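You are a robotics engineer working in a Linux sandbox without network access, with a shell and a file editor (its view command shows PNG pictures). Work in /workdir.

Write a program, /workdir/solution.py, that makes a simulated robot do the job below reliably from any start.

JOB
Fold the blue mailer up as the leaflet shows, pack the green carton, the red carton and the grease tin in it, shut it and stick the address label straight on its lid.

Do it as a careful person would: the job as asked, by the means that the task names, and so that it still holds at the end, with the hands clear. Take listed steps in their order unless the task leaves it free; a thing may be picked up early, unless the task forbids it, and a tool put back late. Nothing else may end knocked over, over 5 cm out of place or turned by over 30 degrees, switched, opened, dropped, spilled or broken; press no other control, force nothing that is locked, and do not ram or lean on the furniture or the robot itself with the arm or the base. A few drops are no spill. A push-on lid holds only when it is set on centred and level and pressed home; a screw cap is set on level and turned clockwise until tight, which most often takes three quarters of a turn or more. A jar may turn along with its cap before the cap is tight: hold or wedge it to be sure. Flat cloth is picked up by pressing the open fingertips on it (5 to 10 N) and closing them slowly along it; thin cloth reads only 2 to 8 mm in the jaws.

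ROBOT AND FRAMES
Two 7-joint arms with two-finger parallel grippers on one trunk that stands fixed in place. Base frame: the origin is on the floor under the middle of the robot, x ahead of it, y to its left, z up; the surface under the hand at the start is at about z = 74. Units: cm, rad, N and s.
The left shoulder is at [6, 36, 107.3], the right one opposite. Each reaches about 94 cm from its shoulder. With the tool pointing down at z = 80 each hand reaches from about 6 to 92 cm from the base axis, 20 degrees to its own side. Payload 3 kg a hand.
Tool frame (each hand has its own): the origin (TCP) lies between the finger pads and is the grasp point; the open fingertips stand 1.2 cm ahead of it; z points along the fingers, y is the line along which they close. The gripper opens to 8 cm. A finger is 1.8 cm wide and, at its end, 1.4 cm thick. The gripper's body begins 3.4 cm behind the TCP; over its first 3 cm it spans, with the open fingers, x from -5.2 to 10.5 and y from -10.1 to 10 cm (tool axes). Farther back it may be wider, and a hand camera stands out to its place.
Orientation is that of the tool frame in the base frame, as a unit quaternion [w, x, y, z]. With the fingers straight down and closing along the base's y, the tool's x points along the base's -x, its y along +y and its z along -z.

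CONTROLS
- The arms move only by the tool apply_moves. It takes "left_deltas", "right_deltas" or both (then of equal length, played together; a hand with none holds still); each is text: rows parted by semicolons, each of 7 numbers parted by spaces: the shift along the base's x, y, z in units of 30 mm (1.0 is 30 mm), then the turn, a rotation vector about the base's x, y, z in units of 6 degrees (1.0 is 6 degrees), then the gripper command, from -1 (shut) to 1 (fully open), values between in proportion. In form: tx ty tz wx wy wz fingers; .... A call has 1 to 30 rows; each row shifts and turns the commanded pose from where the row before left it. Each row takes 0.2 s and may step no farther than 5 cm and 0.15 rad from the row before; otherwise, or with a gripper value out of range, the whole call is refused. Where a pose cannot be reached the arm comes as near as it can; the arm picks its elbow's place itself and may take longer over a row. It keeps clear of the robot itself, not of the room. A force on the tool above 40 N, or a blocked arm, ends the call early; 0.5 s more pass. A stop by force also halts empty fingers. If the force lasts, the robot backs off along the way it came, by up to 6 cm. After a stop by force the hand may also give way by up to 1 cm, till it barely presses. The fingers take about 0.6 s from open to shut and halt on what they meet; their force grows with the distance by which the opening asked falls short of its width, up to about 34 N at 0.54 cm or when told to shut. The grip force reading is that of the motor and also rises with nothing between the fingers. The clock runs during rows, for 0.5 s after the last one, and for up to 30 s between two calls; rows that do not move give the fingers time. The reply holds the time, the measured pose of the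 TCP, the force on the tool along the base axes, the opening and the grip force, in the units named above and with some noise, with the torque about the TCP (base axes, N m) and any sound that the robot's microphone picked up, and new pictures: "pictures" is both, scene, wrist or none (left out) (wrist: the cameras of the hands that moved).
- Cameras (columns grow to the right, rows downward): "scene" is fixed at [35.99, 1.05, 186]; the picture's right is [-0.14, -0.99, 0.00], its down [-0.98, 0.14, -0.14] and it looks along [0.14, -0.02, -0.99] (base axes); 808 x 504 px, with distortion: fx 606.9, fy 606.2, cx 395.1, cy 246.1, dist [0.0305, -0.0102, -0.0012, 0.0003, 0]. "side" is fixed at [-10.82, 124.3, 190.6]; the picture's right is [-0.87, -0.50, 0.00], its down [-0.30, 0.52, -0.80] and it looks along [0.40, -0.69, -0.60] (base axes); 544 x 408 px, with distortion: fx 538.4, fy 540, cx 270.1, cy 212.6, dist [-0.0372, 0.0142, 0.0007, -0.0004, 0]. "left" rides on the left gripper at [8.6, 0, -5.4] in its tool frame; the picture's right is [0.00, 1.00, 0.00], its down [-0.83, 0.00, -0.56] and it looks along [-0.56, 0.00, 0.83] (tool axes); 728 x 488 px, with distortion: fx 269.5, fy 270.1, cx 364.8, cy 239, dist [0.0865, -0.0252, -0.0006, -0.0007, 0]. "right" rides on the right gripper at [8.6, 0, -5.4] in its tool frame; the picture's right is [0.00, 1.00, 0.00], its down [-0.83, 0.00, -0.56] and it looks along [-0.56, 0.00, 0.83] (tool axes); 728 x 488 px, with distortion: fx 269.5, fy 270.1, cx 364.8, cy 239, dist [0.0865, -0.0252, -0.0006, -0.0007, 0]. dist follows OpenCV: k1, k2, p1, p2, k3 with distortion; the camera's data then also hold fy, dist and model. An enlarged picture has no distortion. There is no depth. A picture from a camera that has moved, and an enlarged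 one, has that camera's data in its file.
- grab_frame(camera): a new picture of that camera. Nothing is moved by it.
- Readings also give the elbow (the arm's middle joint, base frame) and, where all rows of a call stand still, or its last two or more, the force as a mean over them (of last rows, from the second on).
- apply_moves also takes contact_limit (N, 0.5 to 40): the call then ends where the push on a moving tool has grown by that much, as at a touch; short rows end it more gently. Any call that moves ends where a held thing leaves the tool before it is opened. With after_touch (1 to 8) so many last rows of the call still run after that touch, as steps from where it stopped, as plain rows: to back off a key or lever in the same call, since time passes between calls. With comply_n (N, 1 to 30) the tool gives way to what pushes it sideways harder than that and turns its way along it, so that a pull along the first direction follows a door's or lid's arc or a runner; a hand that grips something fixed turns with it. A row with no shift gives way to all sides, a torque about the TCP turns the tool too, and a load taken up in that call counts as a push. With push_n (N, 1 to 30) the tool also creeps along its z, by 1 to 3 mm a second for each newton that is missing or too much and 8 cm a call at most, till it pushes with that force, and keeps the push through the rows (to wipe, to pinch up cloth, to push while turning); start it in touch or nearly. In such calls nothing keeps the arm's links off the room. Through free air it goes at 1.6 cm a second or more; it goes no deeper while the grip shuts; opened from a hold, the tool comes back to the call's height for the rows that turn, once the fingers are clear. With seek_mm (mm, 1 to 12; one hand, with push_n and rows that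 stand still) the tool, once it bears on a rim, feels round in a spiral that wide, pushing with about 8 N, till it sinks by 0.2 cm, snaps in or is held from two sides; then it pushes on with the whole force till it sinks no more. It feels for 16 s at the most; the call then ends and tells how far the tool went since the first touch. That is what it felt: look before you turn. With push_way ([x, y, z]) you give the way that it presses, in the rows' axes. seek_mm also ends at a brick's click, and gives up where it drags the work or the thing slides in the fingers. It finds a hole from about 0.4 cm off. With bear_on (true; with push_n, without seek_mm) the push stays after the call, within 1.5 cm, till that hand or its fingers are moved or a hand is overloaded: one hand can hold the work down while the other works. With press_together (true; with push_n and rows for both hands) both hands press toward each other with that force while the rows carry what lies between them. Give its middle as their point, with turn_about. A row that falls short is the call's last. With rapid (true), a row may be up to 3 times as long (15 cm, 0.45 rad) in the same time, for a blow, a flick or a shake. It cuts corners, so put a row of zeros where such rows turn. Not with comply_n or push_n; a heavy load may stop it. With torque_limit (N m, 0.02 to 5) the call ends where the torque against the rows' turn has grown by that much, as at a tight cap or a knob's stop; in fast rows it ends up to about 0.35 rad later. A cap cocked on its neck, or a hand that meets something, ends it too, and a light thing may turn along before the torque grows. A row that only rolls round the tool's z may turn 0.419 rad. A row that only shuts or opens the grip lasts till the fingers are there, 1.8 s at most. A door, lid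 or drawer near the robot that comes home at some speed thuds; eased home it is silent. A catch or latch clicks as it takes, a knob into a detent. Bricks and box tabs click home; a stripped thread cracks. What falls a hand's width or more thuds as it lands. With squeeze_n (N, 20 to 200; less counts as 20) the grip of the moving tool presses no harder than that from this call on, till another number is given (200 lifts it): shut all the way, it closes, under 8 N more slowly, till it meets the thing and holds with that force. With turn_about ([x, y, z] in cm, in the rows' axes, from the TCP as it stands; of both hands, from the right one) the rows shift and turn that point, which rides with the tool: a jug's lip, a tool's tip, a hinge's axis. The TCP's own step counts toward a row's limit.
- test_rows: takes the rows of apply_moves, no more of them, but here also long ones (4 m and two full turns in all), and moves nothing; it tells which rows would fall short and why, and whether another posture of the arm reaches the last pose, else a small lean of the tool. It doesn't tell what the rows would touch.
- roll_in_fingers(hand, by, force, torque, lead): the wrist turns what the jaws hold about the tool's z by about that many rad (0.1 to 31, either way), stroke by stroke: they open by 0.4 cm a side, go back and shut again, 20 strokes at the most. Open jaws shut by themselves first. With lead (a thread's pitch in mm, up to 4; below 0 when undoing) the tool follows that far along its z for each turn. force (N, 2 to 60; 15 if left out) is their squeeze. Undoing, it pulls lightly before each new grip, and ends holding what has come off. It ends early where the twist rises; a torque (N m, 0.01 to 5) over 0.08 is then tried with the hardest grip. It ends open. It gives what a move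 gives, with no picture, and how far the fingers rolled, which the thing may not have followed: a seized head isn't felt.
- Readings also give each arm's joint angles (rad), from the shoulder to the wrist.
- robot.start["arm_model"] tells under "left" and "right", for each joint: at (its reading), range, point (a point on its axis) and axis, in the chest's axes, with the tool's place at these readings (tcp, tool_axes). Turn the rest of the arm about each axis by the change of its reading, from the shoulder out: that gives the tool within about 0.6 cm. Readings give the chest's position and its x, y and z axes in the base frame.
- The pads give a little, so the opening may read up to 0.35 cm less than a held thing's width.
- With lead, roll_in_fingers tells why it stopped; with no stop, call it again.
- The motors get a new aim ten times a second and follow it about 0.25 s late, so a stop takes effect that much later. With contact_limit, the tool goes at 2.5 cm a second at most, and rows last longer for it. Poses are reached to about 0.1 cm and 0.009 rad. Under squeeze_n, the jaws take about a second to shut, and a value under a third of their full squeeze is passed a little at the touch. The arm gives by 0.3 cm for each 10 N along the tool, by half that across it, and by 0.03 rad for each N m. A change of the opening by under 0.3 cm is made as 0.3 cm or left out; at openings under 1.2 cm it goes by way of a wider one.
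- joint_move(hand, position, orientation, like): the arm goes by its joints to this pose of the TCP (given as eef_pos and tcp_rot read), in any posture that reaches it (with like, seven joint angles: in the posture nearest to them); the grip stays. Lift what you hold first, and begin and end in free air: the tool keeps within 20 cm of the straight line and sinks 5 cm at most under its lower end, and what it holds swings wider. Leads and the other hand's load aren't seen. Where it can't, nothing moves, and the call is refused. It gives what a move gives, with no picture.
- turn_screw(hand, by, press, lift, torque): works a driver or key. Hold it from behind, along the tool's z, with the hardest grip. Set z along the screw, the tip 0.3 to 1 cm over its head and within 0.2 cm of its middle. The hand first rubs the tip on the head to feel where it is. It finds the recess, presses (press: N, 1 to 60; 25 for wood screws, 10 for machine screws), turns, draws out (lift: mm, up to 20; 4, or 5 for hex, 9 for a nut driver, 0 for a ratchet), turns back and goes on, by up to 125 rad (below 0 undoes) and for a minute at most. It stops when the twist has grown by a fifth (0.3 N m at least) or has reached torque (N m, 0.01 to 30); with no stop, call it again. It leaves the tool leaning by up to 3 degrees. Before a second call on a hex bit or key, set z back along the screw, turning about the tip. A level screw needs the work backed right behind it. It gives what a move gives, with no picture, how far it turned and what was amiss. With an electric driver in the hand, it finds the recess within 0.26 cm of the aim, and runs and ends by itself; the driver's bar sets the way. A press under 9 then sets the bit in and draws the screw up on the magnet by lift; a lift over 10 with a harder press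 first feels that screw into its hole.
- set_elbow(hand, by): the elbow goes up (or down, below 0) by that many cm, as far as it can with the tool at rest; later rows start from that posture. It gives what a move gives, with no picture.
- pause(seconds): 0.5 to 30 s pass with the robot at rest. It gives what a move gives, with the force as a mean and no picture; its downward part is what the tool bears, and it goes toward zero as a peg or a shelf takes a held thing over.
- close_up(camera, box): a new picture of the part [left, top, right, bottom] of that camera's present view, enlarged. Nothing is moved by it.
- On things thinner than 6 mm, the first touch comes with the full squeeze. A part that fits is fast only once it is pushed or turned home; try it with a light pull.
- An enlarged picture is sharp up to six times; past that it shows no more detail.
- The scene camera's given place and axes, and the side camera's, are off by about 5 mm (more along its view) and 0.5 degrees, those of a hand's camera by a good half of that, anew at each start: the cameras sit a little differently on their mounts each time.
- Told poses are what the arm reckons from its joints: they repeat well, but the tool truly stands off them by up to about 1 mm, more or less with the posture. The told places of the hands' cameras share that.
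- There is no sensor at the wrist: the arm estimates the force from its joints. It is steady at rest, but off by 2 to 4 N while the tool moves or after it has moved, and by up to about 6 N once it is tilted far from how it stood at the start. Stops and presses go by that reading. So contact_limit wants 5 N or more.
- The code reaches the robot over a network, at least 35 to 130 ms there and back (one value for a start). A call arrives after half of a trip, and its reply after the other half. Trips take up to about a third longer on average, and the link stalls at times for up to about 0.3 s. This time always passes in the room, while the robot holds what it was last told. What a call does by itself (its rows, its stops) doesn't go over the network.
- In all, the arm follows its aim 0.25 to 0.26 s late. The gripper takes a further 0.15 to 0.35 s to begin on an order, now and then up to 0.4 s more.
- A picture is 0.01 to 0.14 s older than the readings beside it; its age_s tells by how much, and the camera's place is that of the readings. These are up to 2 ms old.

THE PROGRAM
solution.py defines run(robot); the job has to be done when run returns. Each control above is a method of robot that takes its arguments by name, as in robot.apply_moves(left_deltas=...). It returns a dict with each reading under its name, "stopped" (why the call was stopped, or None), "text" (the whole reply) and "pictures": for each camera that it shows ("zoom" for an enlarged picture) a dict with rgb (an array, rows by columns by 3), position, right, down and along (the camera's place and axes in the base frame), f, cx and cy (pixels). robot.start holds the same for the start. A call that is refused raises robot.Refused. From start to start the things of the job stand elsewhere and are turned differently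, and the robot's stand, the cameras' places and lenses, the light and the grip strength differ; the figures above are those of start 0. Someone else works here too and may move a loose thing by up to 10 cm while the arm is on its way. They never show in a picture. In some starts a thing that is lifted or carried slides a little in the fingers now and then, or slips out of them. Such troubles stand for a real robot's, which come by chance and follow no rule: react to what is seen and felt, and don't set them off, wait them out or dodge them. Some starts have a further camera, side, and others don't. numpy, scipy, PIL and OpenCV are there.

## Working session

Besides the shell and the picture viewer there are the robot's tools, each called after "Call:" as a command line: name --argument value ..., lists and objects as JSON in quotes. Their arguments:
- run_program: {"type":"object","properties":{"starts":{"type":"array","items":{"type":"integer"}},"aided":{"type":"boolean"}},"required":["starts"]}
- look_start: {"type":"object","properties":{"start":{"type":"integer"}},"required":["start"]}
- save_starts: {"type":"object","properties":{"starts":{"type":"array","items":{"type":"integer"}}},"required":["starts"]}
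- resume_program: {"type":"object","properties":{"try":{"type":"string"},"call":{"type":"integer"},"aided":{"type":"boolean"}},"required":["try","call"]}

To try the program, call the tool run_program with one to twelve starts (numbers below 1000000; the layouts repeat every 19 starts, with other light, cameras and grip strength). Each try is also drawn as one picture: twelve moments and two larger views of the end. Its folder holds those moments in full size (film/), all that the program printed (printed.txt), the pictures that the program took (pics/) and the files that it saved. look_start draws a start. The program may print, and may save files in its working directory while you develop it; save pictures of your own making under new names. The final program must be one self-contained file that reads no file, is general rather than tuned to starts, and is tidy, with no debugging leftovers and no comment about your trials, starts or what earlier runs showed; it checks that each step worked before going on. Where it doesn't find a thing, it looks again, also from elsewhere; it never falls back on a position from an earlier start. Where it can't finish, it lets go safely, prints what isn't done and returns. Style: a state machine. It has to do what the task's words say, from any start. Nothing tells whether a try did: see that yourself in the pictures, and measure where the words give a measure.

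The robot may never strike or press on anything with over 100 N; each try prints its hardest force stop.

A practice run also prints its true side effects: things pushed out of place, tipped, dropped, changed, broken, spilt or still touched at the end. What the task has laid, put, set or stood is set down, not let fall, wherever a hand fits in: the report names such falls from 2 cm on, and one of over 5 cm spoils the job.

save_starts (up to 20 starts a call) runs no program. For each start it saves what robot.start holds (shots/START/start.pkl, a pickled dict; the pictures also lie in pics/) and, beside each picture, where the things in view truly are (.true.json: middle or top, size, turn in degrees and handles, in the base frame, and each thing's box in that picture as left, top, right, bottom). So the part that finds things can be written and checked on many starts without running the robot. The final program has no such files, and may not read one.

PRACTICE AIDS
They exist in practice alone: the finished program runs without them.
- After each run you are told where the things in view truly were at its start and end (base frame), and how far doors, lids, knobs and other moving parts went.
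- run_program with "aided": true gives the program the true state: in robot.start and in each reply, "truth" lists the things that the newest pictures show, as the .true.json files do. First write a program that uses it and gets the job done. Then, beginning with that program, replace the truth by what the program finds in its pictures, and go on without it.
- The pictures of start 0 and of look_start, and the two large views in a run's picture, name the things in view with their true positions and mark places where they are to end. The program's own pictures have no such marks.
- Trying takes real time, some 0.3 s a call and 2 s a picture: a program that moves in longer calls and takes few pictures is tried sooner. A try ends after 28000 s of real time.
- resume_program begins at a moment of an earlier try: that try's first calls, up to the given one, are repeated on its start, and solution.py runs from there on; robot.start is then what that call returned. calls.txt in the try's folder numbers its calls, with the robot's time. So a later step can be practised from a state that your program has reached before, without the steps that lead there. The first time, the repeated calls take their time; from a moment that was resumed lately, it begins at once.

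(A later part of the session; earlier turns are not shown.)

Call:
run_program --starts '[35,36,37,19,21,22,25,26]' --aided true

```text
start 35: the program ran to its end; ended at 822 s after 496 calls; force stops 0; side effects: none; picture: runs/105_start35/film.png
truly, at the start (base frame, cm): blue mailer middle [47.3, 5.5, 74.1], turned -108.0 degrees; green carton middle [65.5, 34.0, 75.6], turned -110.0 degrees; blue mailer inside top [47.7, 5.4, 74.3], turned -108.0 degrees; red carton middle [58.2, 36.7, 75.6], turned -110.0 degrees; grease tin middle [51.1, 39.3, 75.6], turned -110.0 degrees; address label middle [53.1, -34.6, 81.5], turned -90.0 degrees; order board middle [58.0, 36.8, 74.4], turned -110.0 degrees; blue mailer lid middle [64.5, -0.1, 74.1], turned to -0.0 degrees (shut 90.0, open 0.0); blue mailer right lid wing middle [61.0, -10.8, 74.1], turned to 0.0 degrees (shut 90.0, open 0.0); blue mailer left inner wall middle [53.8, 25.3, 74.1], turned to 0.0 degrees (shut 90.0, open 0.0); blue mailer back wall middle [56.0, 2.7, 74.1], turned to -0.0 degrees (shut 90.0, open 0.0); blue mailer right back ear middle [52.1, -8.7, 74.1], turned to 0.0 degrees (shut 90.0, open 0.0); blue mailer tuck flap middle [72.6, -2.7, 74.1], turned to -0.0 degrees (shut 90.0, open 0.0); orange towel middle [69.8, 56.0, 75.9], its own corners [[66.8, 51.2, 74.3], [61.2, 59.6, 74.3], [64.7, 60.9, 78.0], [82.1, 47.5, 74.3]], 36% lying open; blue mailer left wall top middle [52.6, 21.8, 74.1], turned to 0.0 degrees (shut 90.0, open 0.0); blue mailer left lid wing middle [67.9, 10.6, 74.1], turned to 0.0 degrees (shut 90.0, open 0.0)
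truly, at the end (base frame, cm): blue mailer middle [57.0, -0.2, 74.1], turned -91.0 degrees; green carton middle [57.6, -3.2, 75.1], turned 179.0 degrees; blue mailer inside top [57.4, -0.3, 74.3], turned -91.0 degrees; red carton middle [57.9, 2.7, 75.1], turned 178.0 degrees; grease tin middle [57.1, -0.2, 76.7], turned 68.0 degrees; address label middle [57.2, -2.4, 81.0], turned -91.0 degrees; label feeder middle [57.3, -34.6, 77.7], turned -90.0 degrees; order board middle [58.0, 36.8, 74.4], turned -110.0 degrees; orange towel middle [69.8, 56.0, 75.9], its own corners [[66.8, 51.2, 74.3], [61.2, 59.6, 74.3], [64.7, 60.9, 78.0], [82.1, 47.5, 74.3]], 36% lying open; blue mailer right wall top middle [56.8, -9.8, 81.1], turned to 81.9 degrees (shut 90.0, open 0.0); blue mailer left wall top middle [57.2, 9.3, 81.1], turned to 83.1 degrees (shut 90.0, open 0.0); teal swim shirt middle [73.7, -57.9, 77.2], its own corners (two of the hem, then the upper outer ends) [[81.6, -57.5, 74.1], [74.4, -58.3, 74.1], [68.8, -48.1, 74.1], [79.2, -65.6, 74.1]], the middle of its top edge [65.3, -55.7, 74.5], 21% lying open; blue mailer right outer wall middle [56.8, -10.1, 77.6], turned to 89.7 degrees (shut 90.0, open 0.0); blue mailer left outer wall middle [57.3, 9.6, 77.6], turned to 89.6 degrees (shut 90.0, open 0.0); blue mailer right back ear middle [59.9, -9.8, 77.4], turned to 89.5 degrees (shut 90.0, open 0.0); blue mailer right lid wing middle [57.0, -8.9, 78.3], turned to 92.0 degrees (shut 90.0, open 0.0)
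truly, parts that move: blue mailer lid turns from 90 (shut) to 0 (open) degrees: -0 at the start, -2.3 to 91.5 on the way, 91.5 at the end; blue mailer right lid wing turns from 90 (shut) to 0 (open) degrees: 0 at the start, 0 to 158.4 on the way, 92 at the end; blue mailer left inner wall turns from 90 (shut) to 0 (open) degrees: 0 at the start, 0 to 109.9 on the way, 96.3 at the end; blue mailer back wall turns from 90 (shut) to 0 (open) degrees: -0 at the start, -0 to 91.1 on the way, 90.9 at the end; blue mailer right back ear turns from 90 (shut) to 0 (open) degrees: 0 at the start, -1.2 to 144.3 on the way, 89.5 at the end; blue mailer tuck flap turns from 90 (shut) to 0 (open) degrees: -0 at the start, -0 to 118.4 on the way, 88.1 at the end; blue mailer left wall top turns from 90 (shut) to 0 (open) degrees: 0 at the start, -0.5 to 98.6 on the way, 83.1 at the end; blue mailer left lid wing turns from 90 (shut) to 0 (open) degrees: 0 at the start, 0 to 159.1 on the way, 93.8 at the end
pick: the grease tin does not stay in sight and in place
pick: the grease tin does not stay in sight and in place
pick: the grease tin does not stay in sight and in place
pick: the grease tin does not stay in sight and in place
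pick: the grease tin does not stay in sight and in place
pick: the grease tin does not stay in sight and in place
pick: the grease tin does not stay in sight and in place
pick: the grease tin does not stay in sight and in place

start 36: the program ran to its end; ended at 738 s after 374 calls; force stops 0; side effects: none; picture: runs/105_start36/film.png
truly, at the start (base frame, cm): blue mailer middle [46.3, 6.4, 74.1], turned -72.0 degrees; green carton middle [61.0, 40.8, 75.6], turned -96.0 degrees; blue mailer inside top [46.6, 6.5, 74.3], turned -72.0 degrees; red carton middle [53.3, 41.6, 75.6], turned -96.0 degrees; grease tin middle [45.7, 42.4, 75.6], turned -96.0 degrees; address label middle [50.1, -26.1, 81.5], turned -121.0 degrees; blue mailer right lid wing middle [66.8, 1.1, 74.1], turned to 0.0 degrees (shut 90.0, open 0.0); blue mailer right back ear middle [58.4, -2.4, 74.1], turned to 0.0 degrees (shut 90.0, open 0.0); blue mailer lid middle [63.5, 11.8, 74.1], turned to -0.0 degrees (shut 90.0, open 0.0); blue mailer back wall middle [54.9, 9.1, 74.1], turned to -0.0 degrees (shut 90.0, open 0.0); order board middle [53.1, 41.6, 74.4], turned -96.0 degrees; blue mailer right outer wall middle [50.3, -6.3, 74.1], turned to -0.0 degrees (shut 90.0, open 0.0); blue mailer tuck flap middle [71.6, 14.4, 74.1], turned to -0.0 degrees (shut 90.0, open 0.0); blue mailer right wall top middle [51.4, -9.9, 74.1], turned to 0.0 degrees (shut 90.0, open 0.0); blue mailer right inner wall middle [52.5, -13.5, 74.1], turned to 0.0 degrees (shut 90.0, open 0.0); blue mailer left inner wall middle [40.0, 26.2, 74.1], turned to 0.0 degrees (shut 90.0, open 0.0)
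truly, at the end (base frame, cm): blue mailer middle [57.1, 0.2, 74.1], turned -90.0 degrees; green carton middle [57.6, -2.8, 75.1], turned -1.0 degrees; red carton middle [57.9, 3.1, 75.1], turned -1.0 degrees; grease tin middle [57.1, 0.1, 76.7], turned 83.0 degrees; address label middle [57.3, -2.0, 81.0], turned -90.0 degrees; label feeder middle [53.8, -28.3, 77.7], turned -121.0 degrees; order board middle [53.1, 41.6, 74.4], turned -96.0 degrees; teal swim shirt middle [73.7, -52.9, 77.2], its own corners (two of the hem, then the upper outer ends) [[81.6, -52.5, 74.1], [74.4, -53.3, 74.1], [68.8, -43.1, 74.1], [79.2, -60.6, 74.1]], the middle of its top edge [65.3, -50.7, 74.5], 21% lying open; blue mailer left wall top middle [57.1, 9.7, 81.1], turned to 81.5 degrees (shut 90.0, open 0.0); blue mailer right wall top middle [57.0, -9.3, 81.1], turned to 79.9 degrees (shut 90.0, open 0.0); blue mailer left outer wall middle [57.1, 10.0, 77.6], turned to 89.7 degrees (shut 90.0, open 0.0); orange towel middle [69.8, 61.0, 75.9], its own corners [[66.8, 56.2, 74.3], [61.2, 64.6, 74.3], [64.7, 65.9, 78.0], [82.1, 52.5, 74.3]], 36% lying open; blue mailer right outer wall middle [57.0, -9.6, 77.6], turned to 89.7 degrees (shut 90.0, open 0.0); blue mailer left inner wall middle [57.1, 9.3, 77.8], turned to 97.9 degrees (shut 90.0, open 0.0); blue mailer left back ear middle [60.2, 9.7, 77.4], turned to 89.5 degrees (shut 90.0, open 0.0); blue mailer left lid wing middle [57.3, 8.7, 78.3], turned to 93.9 degrees (shut 90.0, open 0.0)
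truly, parts that move: blue mailer right lid wing turns from 90 (shut) to 0 (open) degrees: 0 at the start, 0 to 160.2 on the way, 93.1 at the end; blue mailer right back ear turns from 90 (shut) to 0 (open) degrees: 0 at the start, -1.2 to 145.9 on the way, 89.5 at the end; blue mailer lid turns from 90 (shut) to 0 (open) degrees: -0 at the start, -2.4 to 91.5 on the way, 91.5 at the end; blue mailer back wall turns from 90 (shut) to 0 (open) degrees: -0 at the start, -0 to 91.1 on the way, 90.9 at the end; blue mailer right outer wall turns from 90 (shut) to 0 (open) degrees: -0 at the start, -0 to 90.3 on the way, 89.7 at the end; blue mailer tuck flap turns from 90 (shut) to 0 (open) degrees: -0 at the start, -0 to 118.5 on the way, 88.2 at the end; blue mailer right wall top turns from 90 (shut) to 0 (open) degrees: 0 at the start, 0 to 97.7 on the way, 79.9 at the end; blue mailer right inner wall turns from 90 (shut) to 0 (open) degrees: 0 at the start, 0 to 112.5 on the way, 99.4 at the end

start 37: the program ran to its end; ended at 746 s after 388 calls; force stops 0; side effects: none; picture: runs/105_start37/film.png
truly, at the start (base frame, cm): blue mailer middle [51.8, -6.2, 74.1], turned -64.0 degrees; green carton middle [65.1, 27.5, 75.6], turned -91.0 degrees; blue mailer inside top [52.2, -6.0, 74.3], turned -64.0 degrees; red carton middle [57.3, 27.6, 75.6], turned -91.0 degrees; grease tin middle [49.7, 27.7, 75.6], turned -91.0 degrees; address label middle [58.6, -43.3, 81.5], turned -100.0 degrees; order board middle [57.1, 27.6, 74.4], turned -91.0 degrees; blue mailer right inner wall middle [60.8, -24.9, 74.1], turned to 0.0 degrees (shut 90.0, open 0.0); blue mailer right wall top middle [59.2, -21.6, 74.1], turned to 0.0 degrees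 (shut 90.0, open 0.0); blue mailer right outer wall middle [57.5, -18.2, 74.1], turned to -0.0 degrees (shut 90.0, open 0.0); blue mailer left back ear middle [54.7, 8.5, 74.1], turned to 0.0 degrees (shut 90.0, open 0.0); blue mailer left inner wall middle [42.8, 12.6, 74.1], turned to 0.0 degrees (shut 90.0, open 0.0); blue mailer left lid wing middle [63.2, 11.8, 74.1], turned to 0.0 degrees (shut 90.0, open 0.0); blue mailer right back ear middle [65.1, -13.1, 74.1], turned to 0.0 degrees (shut 90.0, open 0.0); blue mailer left wall top middle [44.4, 9.3, 74.1], turned to -0.0 degrees (shut 90.0, open 0.0); blue mailer right front ear middle [48.9, -20.9, 74.1], turned to -0.0 degrees (shut 90.0, open 0.0)
truly, at the end (base frame, cm): blue mailer middle [57.2, -1.3, 74.1], turned -90.0 degrees; green carton middle [58.0, -4.3, 75.1], turned 0.0 degrees; blue mailer inside top [57.6, -1.3, 74.3], turned -90.0 degrees; red carton middle [58.0, 1.6, 75.1], turned -1.0 degrees; grease tin middle [57.3, -1.4, 76.7], turned 89.0 degrees; address label middle [57.4, -3.3, 81.0], turned -89.0 degrees; label feeder middle [62.8, -44.0, 77.7], turned -100.0 degrees; order board middle [57.1, 27.6, 74.4], turned -91.0 degrees; orange towel middle [74.8, 46.0, 75.9], its own corners [[71.8, 41.2, 74.3], [66.2, 49.6, 74.3], [69.7, 50.9, 78.0], [87.1, 37.5, 74.3]], 36% lying open; blue mailer right wall top middle [57.3, -10.8, 81.1], turned to 82.0 degrees (shut 90.0, open 0.0); blue mailer left wall top middle [57.2, 8.2, 81.1], turned to 81.1 degrees (shut 90.0, open 0.0); blue mailer right outer wall middle [57.3, -11.1, 77.6], turned to 89.7 degrees (shut 90.0, open 0.0); blue mailer right lid wing middle [57.4, -9.9, 78.3], turned to 92.2 degrees (shut 90.0, open 0.0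); blue mailer right inner wall middle [57.3, -10.4, 77.7], turned to 97.3 degrees (shut 90.0, open 0.0); blue mailer right back ear middle [60.4, -10.8, 77.4], turned to 89.5 degrees (shut 90.0, open 0.0); blue mailer right front ear middle [54.1, -10.8, 77.5], turned to 89.5 degrees (shut 90.0, open 0.0)
truly, parts that move: blue mailer right inner wall turns from 90 (shut) to 0 (open) degrees: 0 at the start, 0 to 106.4 on the way, 97.3 at the end; blue mailer right wall top turns from 90 (shut) to 0 (open) degrees: 0 at the start, 0 to 98.5 on the way, 82 at the end; blue mailer right outer wall turns from 90 (shut) to 0 (open) degrees: -0 at the start, -0 to 90.3 on the way, 89.7 at the end; blue mailer left back ear turns from 90 (shut) to 0 (open) degrees: 0 at the start, -2.5 to 140 on the way, 89.5 at the end; blue mailer left inner wall turns from 90 (shut) to 0 (open) degrees: 0 at the start, 0 to 109.3 on the way, 98.2 at the end; blue mailer left lid wing turns from 90 (shut) to 0 (open) degrees: 0 at the start, 0 to 159.1 on the way, 93.4 at the end; blue mailer right back ear turns from 90 (shut) to 0 (open) degrees: 0 at the start, -1.3 to 145.3 on the way, 89.5 at the end; blue mailer left wall top turns from 90 (shut) to 0 (open) degrees: -0 at the start, -0.5 to 95.6 on the way, 81.1 at the end

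start 19: the program ran to its end; ended at 655 s after 405 calls; force stops 1, the hardest at 40 N; side effects: none; picture: runs/105_start19/film.png
truly, at the start (base frame, cm): blue mailer middle [46.0, 2.7, 74.1], turned -73.0 degrees; green carton middle [63.1, 35.1, 75.6], turned -100.0 degrees; blue mailer inside top [46.3, 2.9, 74.3], turned -73.0 degrees; red carton middle [55.4, 36.4, 75.6], turned -100.0 degrees; grease tin middle [47.9, 37.7, 75.6], turned -100.0 degrees; address label middle [48.1, -36.6, 81.5], turned -85.0 degrees; order board middle [55.2, 36.4, 74.4], turned -100.0 degrees; orange towel middle [64.8, 56.0, 75.9], its own corners [[61.8, 51.2, 74.3], [56.2, 59.6, 74.3], [59.7, 60.9, 78.0], [77.1, 47.5, 74.3]], 36% lying open; blue mailer left lid wing middle [59.8, 18.9, 74.1], turned to 0.0 degrees (shut 90.0, open 0.0); blue mailer right back ear middle [58.1, -6.1, 74.1], turned to 0.0 degrees (shut 90.0, open 0.0); blue mailer right inner wall middle [52.2, -17.1, 74.1], turned to 0.0 degrees (shut 90.0, open 0.0); blue mailer right wall top middle [51.0, -13.6, 74.1], turned to 0.0 degrees (shut 90.0, open 0.0); blue mailer right outer wall middle [49.9, -10.0, 74.1], turned to -0.0 degrees (shut 90.0, open 0.0); blue mailer left back ear middle [50.9, 16.9, 74.1], turned to 0.0 degrees (shut 90.0, open 0.0); blue mailer right lid wing middle [66.5, -2.7, 74.1], turned to 0.0 degrees (shut 90.0, open 0.0); blue mailer left inner wall middle [39.8, 22.6, 74.1], turned to 0.0 degrees (shut 90.0, open 0.0)
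truly, at the end (base frame, cm): blue mailer middle [57.0, -0.1, 74.1], turned -90.0 degrees; green carton middle [57.6, -3.0, 75.1], turned 0.0 degrees; blue mailer inside top [57.4, -0.1, 74.3], turned -90.0 degrees; red carton middle [57.5, 2.7, 75.1], turned 0.0 degrees; grease tin middle [47.9, 37.7, 75.6], turned -100.0 degrees; address label middle [48.1, -36.6, 81.5], turned -85.0 degrees; label feeder middle [52.4, -36.2, 77.7], turned -85.0 degrees; order board middle [55.2, 36.4, 74.4], turned -100.0 degrees; blue mailer right lid wing middle [62.7, -11.4, 86.5], turned to 1.2 degrees (shut 90.0, open 0.0); blue mailer left lid wing middle [62.8, 11.1, 86.5], turned to 0.1 degrees (shut 90.0, open 0.0); orange towel middle [64.8, 56.0, 75.9], its own corners [[61.8, 51.2, 74.3], [56.2, 59.6, 74.3], [59.7, 60.9, 78.0], [77.1, 47.5, 74.3]], 36% lying open; teal swim shirt middle [68.7, -57.9, 77.2], its own corners (two of the hem, then the upper outer ends) [[76.6, -57.5, 74.1], [69.4, -58.3, 74.1], [63.8, -48.1, 74.1], [74.2, -65.6, 74.1]], the middle of its top edge [60.3, -55.7, 74.5], 21% lying open; blue mailer right wall top middle [57.0, -9.6, 81.1], turned to 87.1 degrees (shut 90.0, open 0.0); blue mailer left wall top middle [57.0, 9.4, 81.1], turned to 81.0 degrees (shut 90.0, open 0.0); blue mailer tuck flap middle [62.7, -0.1, 95.1], turned to 1.0 degrees (shut 90.0, open 0.0); blue mailer right outer wall middle [57.0, -10.0, 77.6], turned to 89.6 degrees (shut 90.0, open 0.0)
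truly, parts that move: blue mailer left lid wing turns from 90 (shut) to 0 (open) degrees: 0 at the start, 0 to 0.1 on the way, 0.1 at the end; blue mailer right back ear turns from 90 (shut) to 0 (open) degrees: 0 at the start, -1.2 to 145.3 on the way, 89.5 at the end; blue mailer right inner wall turns from 90 (shut) to 0 (open) degrees: 0 at the start, -0.1 to 104.9 on the way, 92.3 at the end; blue mailer right wall top turns from 90 (shut) to 0 (open) degrees: 0 at the start, 0 to 98 on the way, 87.1 at the end; blue mailer right outer wall turns from 90 (shut) to 0 (open) degrees: -0 at the start, -0.1 to 90.4 on the way, 89.6 at the end; blue mailer left back ear turns from 90 (shut) to 0 (open) degrees: 0 at the start, -2.8 to 138.7 on the way, 89.5 at the end; blue mailer right lid wing turns from 90 (shut) to 0 (open) degrees: 0 at the start, 0 to 2.4 on the way, 1.2 at the end; blue mailer left inner wall turns from 90 (shut) to 0 (open) degrees: 0 at the start, 0 to 111.8 on the way, 98.3 at the end
side_wall: stopped in row 3 (left hand): the force on the tool passed its limit at 40 N (the readings are from after the stop); the commanded pose is now the measured one
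pick: the grease tin does not stay in sight and in place
pick: the grease tin does not stay in sight and in place
pick: the grease tin does not stay in sight and in place
pick: the grease tin does not stay in sight and in place
pick: the grease tin does not stay in sight and in place
pick: the grease tin does not stay in sight and in place
pick: the grease tin does not stay in sight and in place
pick: the grease tin does not stay in sight and in place
pick: the grease tin does not stay in sight and in place
pick: the grease tin does not stay in sight and in place
pick: the grease tin does not stay in sight and in place
Not done: pack the grease tin, shut the lid, stick the label

start 21: the program ran to its end; ended at 565 s after 391 calls; force stops 0; side effects: none; picture: runs/105_start21/film.png
truly, at the start (base frame, cm): blue mailer middle [50.7, -6.4, 74.1], turned -97.0 degrees; green carton middle [51.4, 27.6, 75.6], turned 86.0 degrees; blue mailer inside top [51.1, -6.5, 74.3], turned -97.0 degrees; red carton middle [59.2, 26.9, 75.6], turned 86.0 degrees; grease tin middle [66.8, 26.3, 75.6], turned 86.0 degrees; address label middle [62.2, -43.7, 81.5], turned -81.0 degrees; order board middle [59.4, 26.9, 74.4], turned 86.0 degrees; blue mailer right back ear middle [58.3, -19.4, 74.1], turned to 0.0 degrees (shut 90.0, open 0.0); blue mailer back wall middle [59.8, -7.5, 74.1], turned to -0.0 degrees (shut 90.0, open 0.0); blue mailer right lid wing middle [67.4, -19.7, 74.1], turned to 0.0 degrees (shut 90.0, open 0.0); blue mailer right outer wall middle [49.2, -19.6, 74.1], turned to -0.0 degrees (shut 90.0, open 0.0); blue mailer lid middle [68.7, -8.5, 74.1], turned to -0.0 degrees (shut 90.0, open 0.0); orange towel middle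 [74.8, 46.0, 75.9], its own corners [[71.8, 41.2, 74.3], [66.2, 49.6, 74.3], [69.7, 50.9, 78.0], [87.1, 37.5, 74.3]], 36% lying open; blue mailer right wall top middle [48.8, -23.4, 74.1], turned to 0.0 degrees (shut 90.0, open 0.0); blue mailer left inner wall middle [53.1, 14.2, 74.1], turned to 0.0 degrees (shut 90.0, open 0.0); blue mailer right inner wall middle [48.3, -27.1, 74.1], turned to 0.0 degrees (shut 90.0, open 0.0)
truly, at the end (base frame, cm): blue mailer middle [56.9, -2.0, 74.1], turned -90.0 degrees; green carton middle [57.5, -4.9, 75.1], turned 179.0 degrees; blue mailer inside top [57.3, -2.0, 74.3], turned -90.0 degrees; red carton middle [57.5, 0.8, 75.1], turned 180.0 degrees; grease tin middle [49.3, 18.7, 74.8], turned -106.0 degrees; address label middle [62.2, -43.7, 81.5], turned -81.0 degrees; label feeder middle [66.4, -43.0, 77.7], turned -81.0 degrees; blue mailer right lid wing middle [62.6, -13.3, 86.5], turned to 1.3 degrees (shut 90.0, open 0.0); order board middle [59.4, 26.9, 74.4], turned 86.0 degrees; blue mailer left lid wing middle [62.7, 9.2, 86.5], turned to 0.1 degrees (shut 90.0, open 0.0); orange towel middle [74.8, 46.0, 75.9], its own corners [[71.8, 41.2, 74.3], [66.2, 49.6, 74.3], [69.7, 50.9, 78.0], [87.1, 37.5, 74.3]], 36% lying open; blue mailer right wall top middle [56.9, -11.5, 81.1], turned to 81.9 degrees (shut 90.0, open 0.0); blue mailer tuck flap middle [62.6, -2.0, 95.1], turned to 1.1 degrees (shut 90.0, open 0.0); blue mailer right outer wall middle [56.9, -11.9, 77.6], turned to 89.6 degrees (shut 90.0, open 0.0); blue mailer right back ear middle [60.1, -11.5, 77.5], turned to 89.5 degrees (shut 90.0, open 0.0); blue mailer right inner wall middle [56.9, -11.1, 77.8], turned to 97.4 degrees (shut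 90.0, open 0.0)
truly, parts that move: blue mailer right back ear turns from 90 (shut) to 0 (open) degrees: 0 at the start, -1.2 to 144.5 on the way, 89.5 at the end; blue mailer back wall turns from 90 (shut) to 0 (open) degrees: -0 at the start, -0 to 90.2 on the way, 89.4 at the end; blue mailer right lid wing turns from 90 (shut) to 0 (open) degrees: 0 at the start, 0 to 6 on the way, 1.3 at the end; blue mailer right outer wall turns from 90 (shut) to 0 (open) degrees: -0 at the start, -0 to 90.3 on the way, 89.6 at the end; blue mailer lid turns from 90 (shut) to 0 (open) degrees: -0 at the start, -0 to 12.6 on the way, 0.7 at the end; blue mailer right wall top turns from 90 (shut) to 0 (open) degrees: 0 at the start, 0 to 98.8 on the way, 81.9 at the end; blue mailer left inner wall turns from 90 (shut) to 0 (open) degrees: 0 at the start, 0 to 108.9 on the way, 97.7 at the end; blue mailer right inner wall turns from 90 (shut) to 0 (open) degrees: 0 at the start, 0 to 111.2 on the way, 97.4 at the end
place: the grease tin has slipped out of the left hand
pick: the grease tin is not seen
pick: the grease tin is not seen
pick: the grease tin is not seen
pick: the grease tin is not seen
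pick: the grease tin is not seen
pick: the grease tin is not seen
pick: the grease tin is not seen
pick: the grease tin is not seen
pick: the grease tin is not seen
pick: the grease tin is not seen
Not done: pack the grease tin, shut the lid, stick the label

start 22: the program ran to its end; ended at 729 s after 387 calls; force stops 0; side effects: none; picture: runs/105_start22/film.png
truly, at the start (base frame, cm): blue mailer middle [35.5, 7.5, 74.1], turned -100.0 degrees; green carton middle [50.4, 41.0, 75.6], turned -81.0 degrees; blue mailer inside top [35.9, 7.5, 74.3], turned -100.0 degrees; red carton middle [42.7, 39.8, 75.6], turned -81.0 degrees; grease tin middle [35.2, 38.7, 75.6], turned -81.0 degrees; address label middle [45.2, -31.0, 81.5], turned -99.0 degrees; order board middle [42.5, 39.8, 74.4], turned -81.0 degrees; blue mailer right lid wing middle [51.3, -6.7, 74.1], turned to 0.0 degrees (shut 90.0, open 0.0); blue mailer lid middle [53.3, 4.4, 74.1], turned to -0.0 degrees (shut 90.0, open 0.0); blue mailer tuck flap middle [61.8, 2.8, 74.1], turned to -0.0 degrees (shut 90.0, open 0.0); blue mailer right back ear middle [42.3, -5.9, 74.1], turned to 0.0 degrees (shut 90.0, open 0.0); blue mailer left inner wall middle [39.2, 28.0, 74.1], turned to 0.0 degrees (shut 90.0, open 0.0); blue mailer back wall middle [44.5, 5.9, 74.1], turned to -0.0 degrees (shut 90.0, open 0.0); blue mailer left wall top middle [38.6, 24.4, 74.1], turned to 0.0 degrees (shut 90.0, open 0.0); blue mailer left lid wing middle [55.3, 15.4, 74.1], turned to 0.0 degrees (shut 90.0, open 0.0); orange towel middle [59.8, 61.0, 75.9], its own corners [[56.8, 56.2, 74.3], [51.2, 64.6, 74.3], [54.7, 65.9, 78.0], [72.1, 52.5, 74.3]], 36% lying open
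truly, at the end (base frame, cm): blue mailer middle [56.0, 0.2, 74.1], turned -90.0 degrees; green carton middle [56.6, -2.7, 75.1], turned 0.0 degrees; blue mailer inside top [56.4, 0.2, 74.3], turned -90.0 degrees; red carton middle [56.9, 3.2, 75.1], turned 0.0 degrees; grease tin middle [56.3, 0.1, 76.7], turned 99.0 degrees; address label middle [56.2, -1.7, 81.0], turned -90.0 degrees; label feeder middle [49.5, -31.6, 77.7], turned -99.0 degrees; teal swim shirt middle [63.7, -52.9, 77.2], its own corners (two of the hem, then the upper outer ends) [[71.6, -52.5, 74.1], [64.4, -53.3, 74.1], [58.8, -43.1, 74.1], [69.2, -60.6, 74.1]], the middle of its top edge [55.3, -50.7, 74.5], 21% lying open; order board middle [42.5, 39.8, 74.4], turned -81.0 degrees; blue mailer left wall top middle [56.0, 9.7, 81.1], turned to 81.0 degrees (shut 90.0, open 0.0); blue mailer right wall top middle [56.0, -9.4, 81.1], turned to 82.4 degrees (shut 90.0, open 0.0); orange towel middle [59.8, 61.0, 75.9], its own corners [[56.8, 56.2, 74.3], [51.2, 64.6, 74.3], [54.7, 65.9, 78.0], [72.1, 52.5, 74.3]], 36% lying open; blue mailer left outer wall middle [56.0, 10.0, 77.6], turned to 89.7 degrees (shut 90.0, open 0.0); blue mailer right outer wall middle [56.0, -9.7, 77.6], turned to 89.6 degrees (shut 90.0, open 0.0); blue mailer left back ear middle [59.1, 9.7, 77.4], turned to 89.5 degrees (shut 90.0, open 0.0); blue mailer left inner wall middle [56.0, 9.3, 77.8], turned to 98.4 degrees (shut 90.0, open 0.0)
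truly, parts that move: blue mailer right lid wing turns from 90 (shut) to 0 (open) degrees: 0 at the start, 0 to 158.4 on the way, 92.3 at the end; blue mailer lid turns from 90 (shut) to 0 (open) degrees: -0 at the start, -2.4 to 91.5 on the way, 91.4 at the end; blue mailer tuck flap turns from 90 (shut) to 0 (open) degrees: -0 at the start, -0 to 121.1 on the way, 88.2 at the end; blue mailer right back ear turns from 90 (shut) to 0 (open) degrees: 0 at the start, -1.2 to 145 on the way, 89.5 at the end; blue mailer left inner wall turns from 90 (shut) to 0 (open) degrees: 0 at the start, -0.1 to 105.9 on the way, 98.4 at the end; blue mailer back wall turns from 90 (shut) to 0 (open) degrees: -0 at the start, -0 to 91.1 on the way, 90.9 at the end; blue mailer left wall top turns from 90 (shut) to 0 (open) degrees: 0 at the start, -0.6 to 93 on the way, 81 at the end; blue mailer left lid wing turns from 90 (shut) to 0 (open) degrees: 0 at the start, 0 to 158.2 on the way, 92.4 at the end
back_wall: the mailer has slipped out of the left hand

start 25: the program ran to its end; ended at 818 s after 467 calls; force stops 0; side effects: none; picture: runs/105_start25/film.png
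truly, at the start (base frame, cm): blue mailer middle [56.3, 16.5, 74.1], turned -111.0 degrees; green carton middle [83.4, 45.8, 75.6], turned -93.0 degrees; blue mailer inside top [56.7, 16.4, 74.3], turned -111.0 degrees; red carton middle [75.6, 46.2, 75.6], turned -93.0 degrees; grease tin middle [68.0, 46.6, 75.6], turned -93.0 degrees; address label middle [63.2, -23.8, 81.5], turned -121.0 degrees; blue mailer left front ear middle [52.3, 30.9, 74.1], turned to -0.0 degrees (shut 90.0, open 0.0); blue mailer right inner wall middle [48.9, -2.9, 74.1], turned to 0.0 degrees (shut 90.0, open 0.0); blue mailer right wall top middle [50.2, 0.6, 74.1], turned to 0.0 degrees (shut 90.0, open 0.0); blue mailer left inner wall middle [63.8, 35.9, 74.1], turned to 0.0 degrees (shut 90.0, open 0.0); blue mailer right outer wall middle [51.6, 4.1, 74.1], turned to -0.0 degrees (shut 90.0, open 0.0); blue mailer left wall top middle [62.5, 32.4, 74.1], turned to 0.0 degrees (shut 90.0, open 0.0); blue mailer left outer wall middle [61.1, 28.9, 74.1], turned to -0.0 degrees (shut 90.0, open 0.0); blue mailer right back ear middle [60.4, 2.1, 74.1], turned to 0.0 degrees (shut 90.0, open 0.0); blue mailer front wall middle [47.9, 19.8, 74.1], turned to 0.0 degrees (shut 90.0, open 0.0); blue mailer right front ear middle [43.7, 8.5, 74.1], turned to -0.0 degrees (shut 90.0, open 0.0)
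truly, at the end (base frame, cm): blue mailer middle [57.5, 0.2, 74.1], turned -87.0 degrees; green carton middle [58.2, -2.8, 75.1], turned 3.0 degrees; blue mailer inside top [57.9, 0.2, 74.3], turned -87.0 degrees; red carton middle [58.1, 3.2, 75.1], turned 3.0 degrees; grease tin middle [57.9, 0.2, 76.7], turned 115.0 degrees; address label middle [57.8, -1.8, 81.0], turned -86.0 degrees; label feeder middle [67.6, -26.4, 77.7], turned -121.0 degrees; order board middle [75.4, 46.2, 74.4], turned -93.0 degrees; blue mailer left wall top middle [57.0, 9.7, 81.1], turned to 81.4 degrees (shut 90.0, open 0.0); blue mailer right wall top middle [58.0, -9.3, 81.1], turned to 82.5 degrees (shut 90.0, open 0.0); teal swim shirt middle [83.7, -47.9, 77.2], its own corners (two of the hem, then the upper outer ends) [[91.6, -47.5, 74.1], [84.4, -48.3, 74.1], [78.8, -38.1, 74.1], [89.2, -55.6, 74.1]], the middle of its top edge [75.3, -45.7, 74.5], 21% lying open; blue mailer left outer wall middle [57.0, 10.0, 77.6], turned to 89.7 degrees (shut 90.0, open 0.0); blue mailer right outer wall middle [58.0, -9.7, 77.6], turned to 89.6 degrees (shut 90.0, open 0.0); blue mailer left back ear middle [60.0, 9.8, 77.4], turned to 89.5 degrees (shut 90.0, open 0.0); blue mailer left inner wall middle [57.0, 9.3, 77.8], turned to 97.9 degrees (shut 90.0, open 0.0); blue mailer left lid wing middle [57.2, 8.6, 78.3], turned to 94.7 degrees (shut 90.0, open 0.0)
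truly, parts that move: blue mailer left front ear turns from 90 (shut) to 0 (open) degrees: -0 at the start, -23.9 to 132.1 on the way, 89.5 at the end; blue mailer right inner wall turns from 90 (shut) to 0 (open) degrees: 0 at the start, 0 to 104.3 on the way, 96.8 at the end; blue mailer right wall top turns from 90 (shut) to 0 (open) degrees: 0 at the start, 0 to 89.5 on the way, 82.5 at the end; blue mailer left inner wall turns from 90 (shut) to 0 (open) degrees: 0 at the start, 0 to 110.7 on the way, 97.9 at the end; blue mailer right outer wall turns from 90 (shut) to 0 (open) degrees: -0 at the start, -0 to 90.3 on the way, 89.6 at the end; blue mailer left wall top turns from 90 (shut) to 0 (open) degrees: 0 at the start, -0.5 to 91.6 on the way, 81.4 at the end; blue mailer left outer wall turns from 90 (shut) to 0 (open) degrees: -0 at the start, -0 to 90.4 on the way, 89.7 at the end; blue mailer right back ear turns from 90 (shut) to 0 (open) degrees: 0 at the start, -1.2 to 146 on the way, 89.5 at the end
place: the grease tin has slipped out of the left hand
pick: the grease tin does not stay in sight and in place
pick: the grease tin does not stay in sight and in place
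take_label: the label is not in the right hand
take_label: the label is not in the right hand

start 26: the program ran to its end; ended at 656 s after 429 calls; force stops 0; side effects: none; picture: runs/105_start26/film.png
truly, at the start (base frame, cm): blue mailer middle [51.0, 11.7, 74.1], turned -63.0 degrees; green carton middle [58.7, 44.0, 75.6], turned 79.0 degrees; blue mailer inside top [51.3, 11.9, 74.3], turned -63.0 degrees; red carton middle [66.3, 42.6, 75.6], turned 79.0 degrees; grease tin middle [73.8, 41.2, 75.6], turned 79.0 degrees; address label middle [49.0, -30.3, 81.5], turned -67.0 degrees; blue mailer right front ear middle [48.3, -3.1, 74.1], turned to -0.0 degrees (shut 90.0, open 0.0); blue mailer right wall top middle [58.6, -3.6, 74.1], turned to 0.0 degrees (shut 90.0, open 0.0); blue mailer right outer wall middle [56.9, -0.2, 74.1], turned to -0.0 degrees (shut 90.0, open 0.0); blue mailer right inner wall middle [60.3, -6.9, 74.1], turned to 0.0 degrees (shut 90.0, open 0.0); blue mailer right back ear middle [64.4, 4.9, 74.1], turned to 0.0 degrees (shut 90.0, open 0.0); blue mailer front wall middle [42.9, 7.6, 74.1], turned to 0.0 degrees (shut 90.0, open 0.0); label feeder middle [52.9, -28.7, 77.7], turned -67.0 degrees; blue mailer back wall middle [59.1, 15.8, 74.1], turned to -0.0 degrees (shut 90.0, open 0.0); blue mailer right lid wing middle [72.1, 9.7, 74.1], turned to 0.0 degrees (shut 90.0, open 0.0); blue mailer left back ear middle [53.6, 26.4, 74.1], turned to 0.0 degrees (shut 90.0, open 0.0)
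truly, at the end (base frame, cm): blue mailer middle [57.0, 0.1, 74.1], turned -90.0 degrees; green carton middle [57.5, -2.8, 75.1], turned -179.0 degrees; blue mailer inside top [57.4, 0.1, 74.3], turned -90.0 degrees; red carton middle [57.5, 3.0, 75.1], turned -179.0 degrees; grease tin middle [73.8, 41.2, 75.6], turned 79.0 degrees; address label middle [49.0, -30.3, 81.5], turned -67.0 degrees; label feeder middle [52.9, -28.7, 77.7], turned -67.0 degrees; blue mailer left lid wing middle [62.7, 11.4, 86.5], turned to 0.2 degrees (shut 90.0, open 0.0); blue mailer right lid wing middle [62.8, -11.2, 86.5], turned to 1.3 degrees (shut 90.0, open 0.0); order board middle [66.5, 42.5, 74.4], turned 79.0 degrees; teal swim shirt middle [73.7, -52.9, 77.2], its own corners (two of the hem, then the upper outer ends) [[81.6, -52.4, 74.1], [74.4, -53.3, 74.1], [68.8, -43.1, 74.1], [79.2, -60.6, 74.1]], the middle of its top edge [65.3, -50.7, 74.5], 21% lying open; blue mailer right wall top middle [57.1, -9.4, 81.1], turned to 81.2 degrees (shut 90.0, open 0.0); blue mailer left wall top middle [57.0, 9.6, 81.1], turned to 83.7 degrees (shut 90.0, open 0.0); blue mailer tuck flap middle [62.8, 0.1, 95.1], turned to 0.9 degrees (shut 90.0, open 0.0); orange towel middle [69.7, 61.0, 75.9], its own corners [[66.8, 56.2, 74.3], [61.1, 64.6, 74.3], [64.7, 65.9, 78.0], [82.1, 52.6, 74.3]], 36% lying open; blue mailer right outer wall middle [57.1, -9.8, 77.6], turned to 89.7 degrees (shut 90.0, open 0.0)
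truly, parts that move: blue mailer right front ear turns from 90 (shut) to 0 (open) degrees: -0 at the start, -22.7 to 133.7 on the way, 89.5 at the end; blue mailer right wall top turns from 90 (shut) to 0 (open) degrees: 0 at the start, -0.1 to 98.9 on the way, 81.2 at the end; blue mailer right outer wall turns from 90 (shut) to 0 (open) degrees: -0 at the start, -0 to 90.3 on the way, 89.7 at the end; blue mailer right inner wall turns from 90 (shut) to 0 (open) degrees: 0 at the start, -0.1 to 112.2 on the way, 98.1 at the end; blue mailer right back ear turns from 90 (shut) to 0 (open) degrees: 0 at the start, -1.2 to 142.4 on the way, 89.5 at the end; blue mailer front wall turns from 90 (shut) to 0 (open) degrees: 0 at the start, 0 to 144.7 on the way, 89.7 at the end; blue mailer back wall turns from 90 (shut) to 0 (open) degrees: -0 at the start, -0 to 89.5 on the way, 89.5 at the end; blue mailer right lid wing turns from 90 (shut) to 0 (open) degrees: 0 at the start, 0 to 5.5 on the way, 1.3 at the end
pick: the grease tin does not stay in sight and in place
pick: the grease tin does not stay in sight and in place
pick: the grease tin does not stay in sight and in place
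pick: the grease tin does not stay in sight and in place
pick: the grease tin does not stay in sight and in place
pick: the grease tin does not stay in sight and in place
pick: the grease tin does not stay in sight and in place
pick: the grease tin does not stay in sight and in place
pick: the grease tin does not stay in sight and in place
pick: the grease tin does not stay in sight and in place
pick: the grease tin does not stay in sight and in place
Not done: pack the grease tin, shut the lid, stick the label
```

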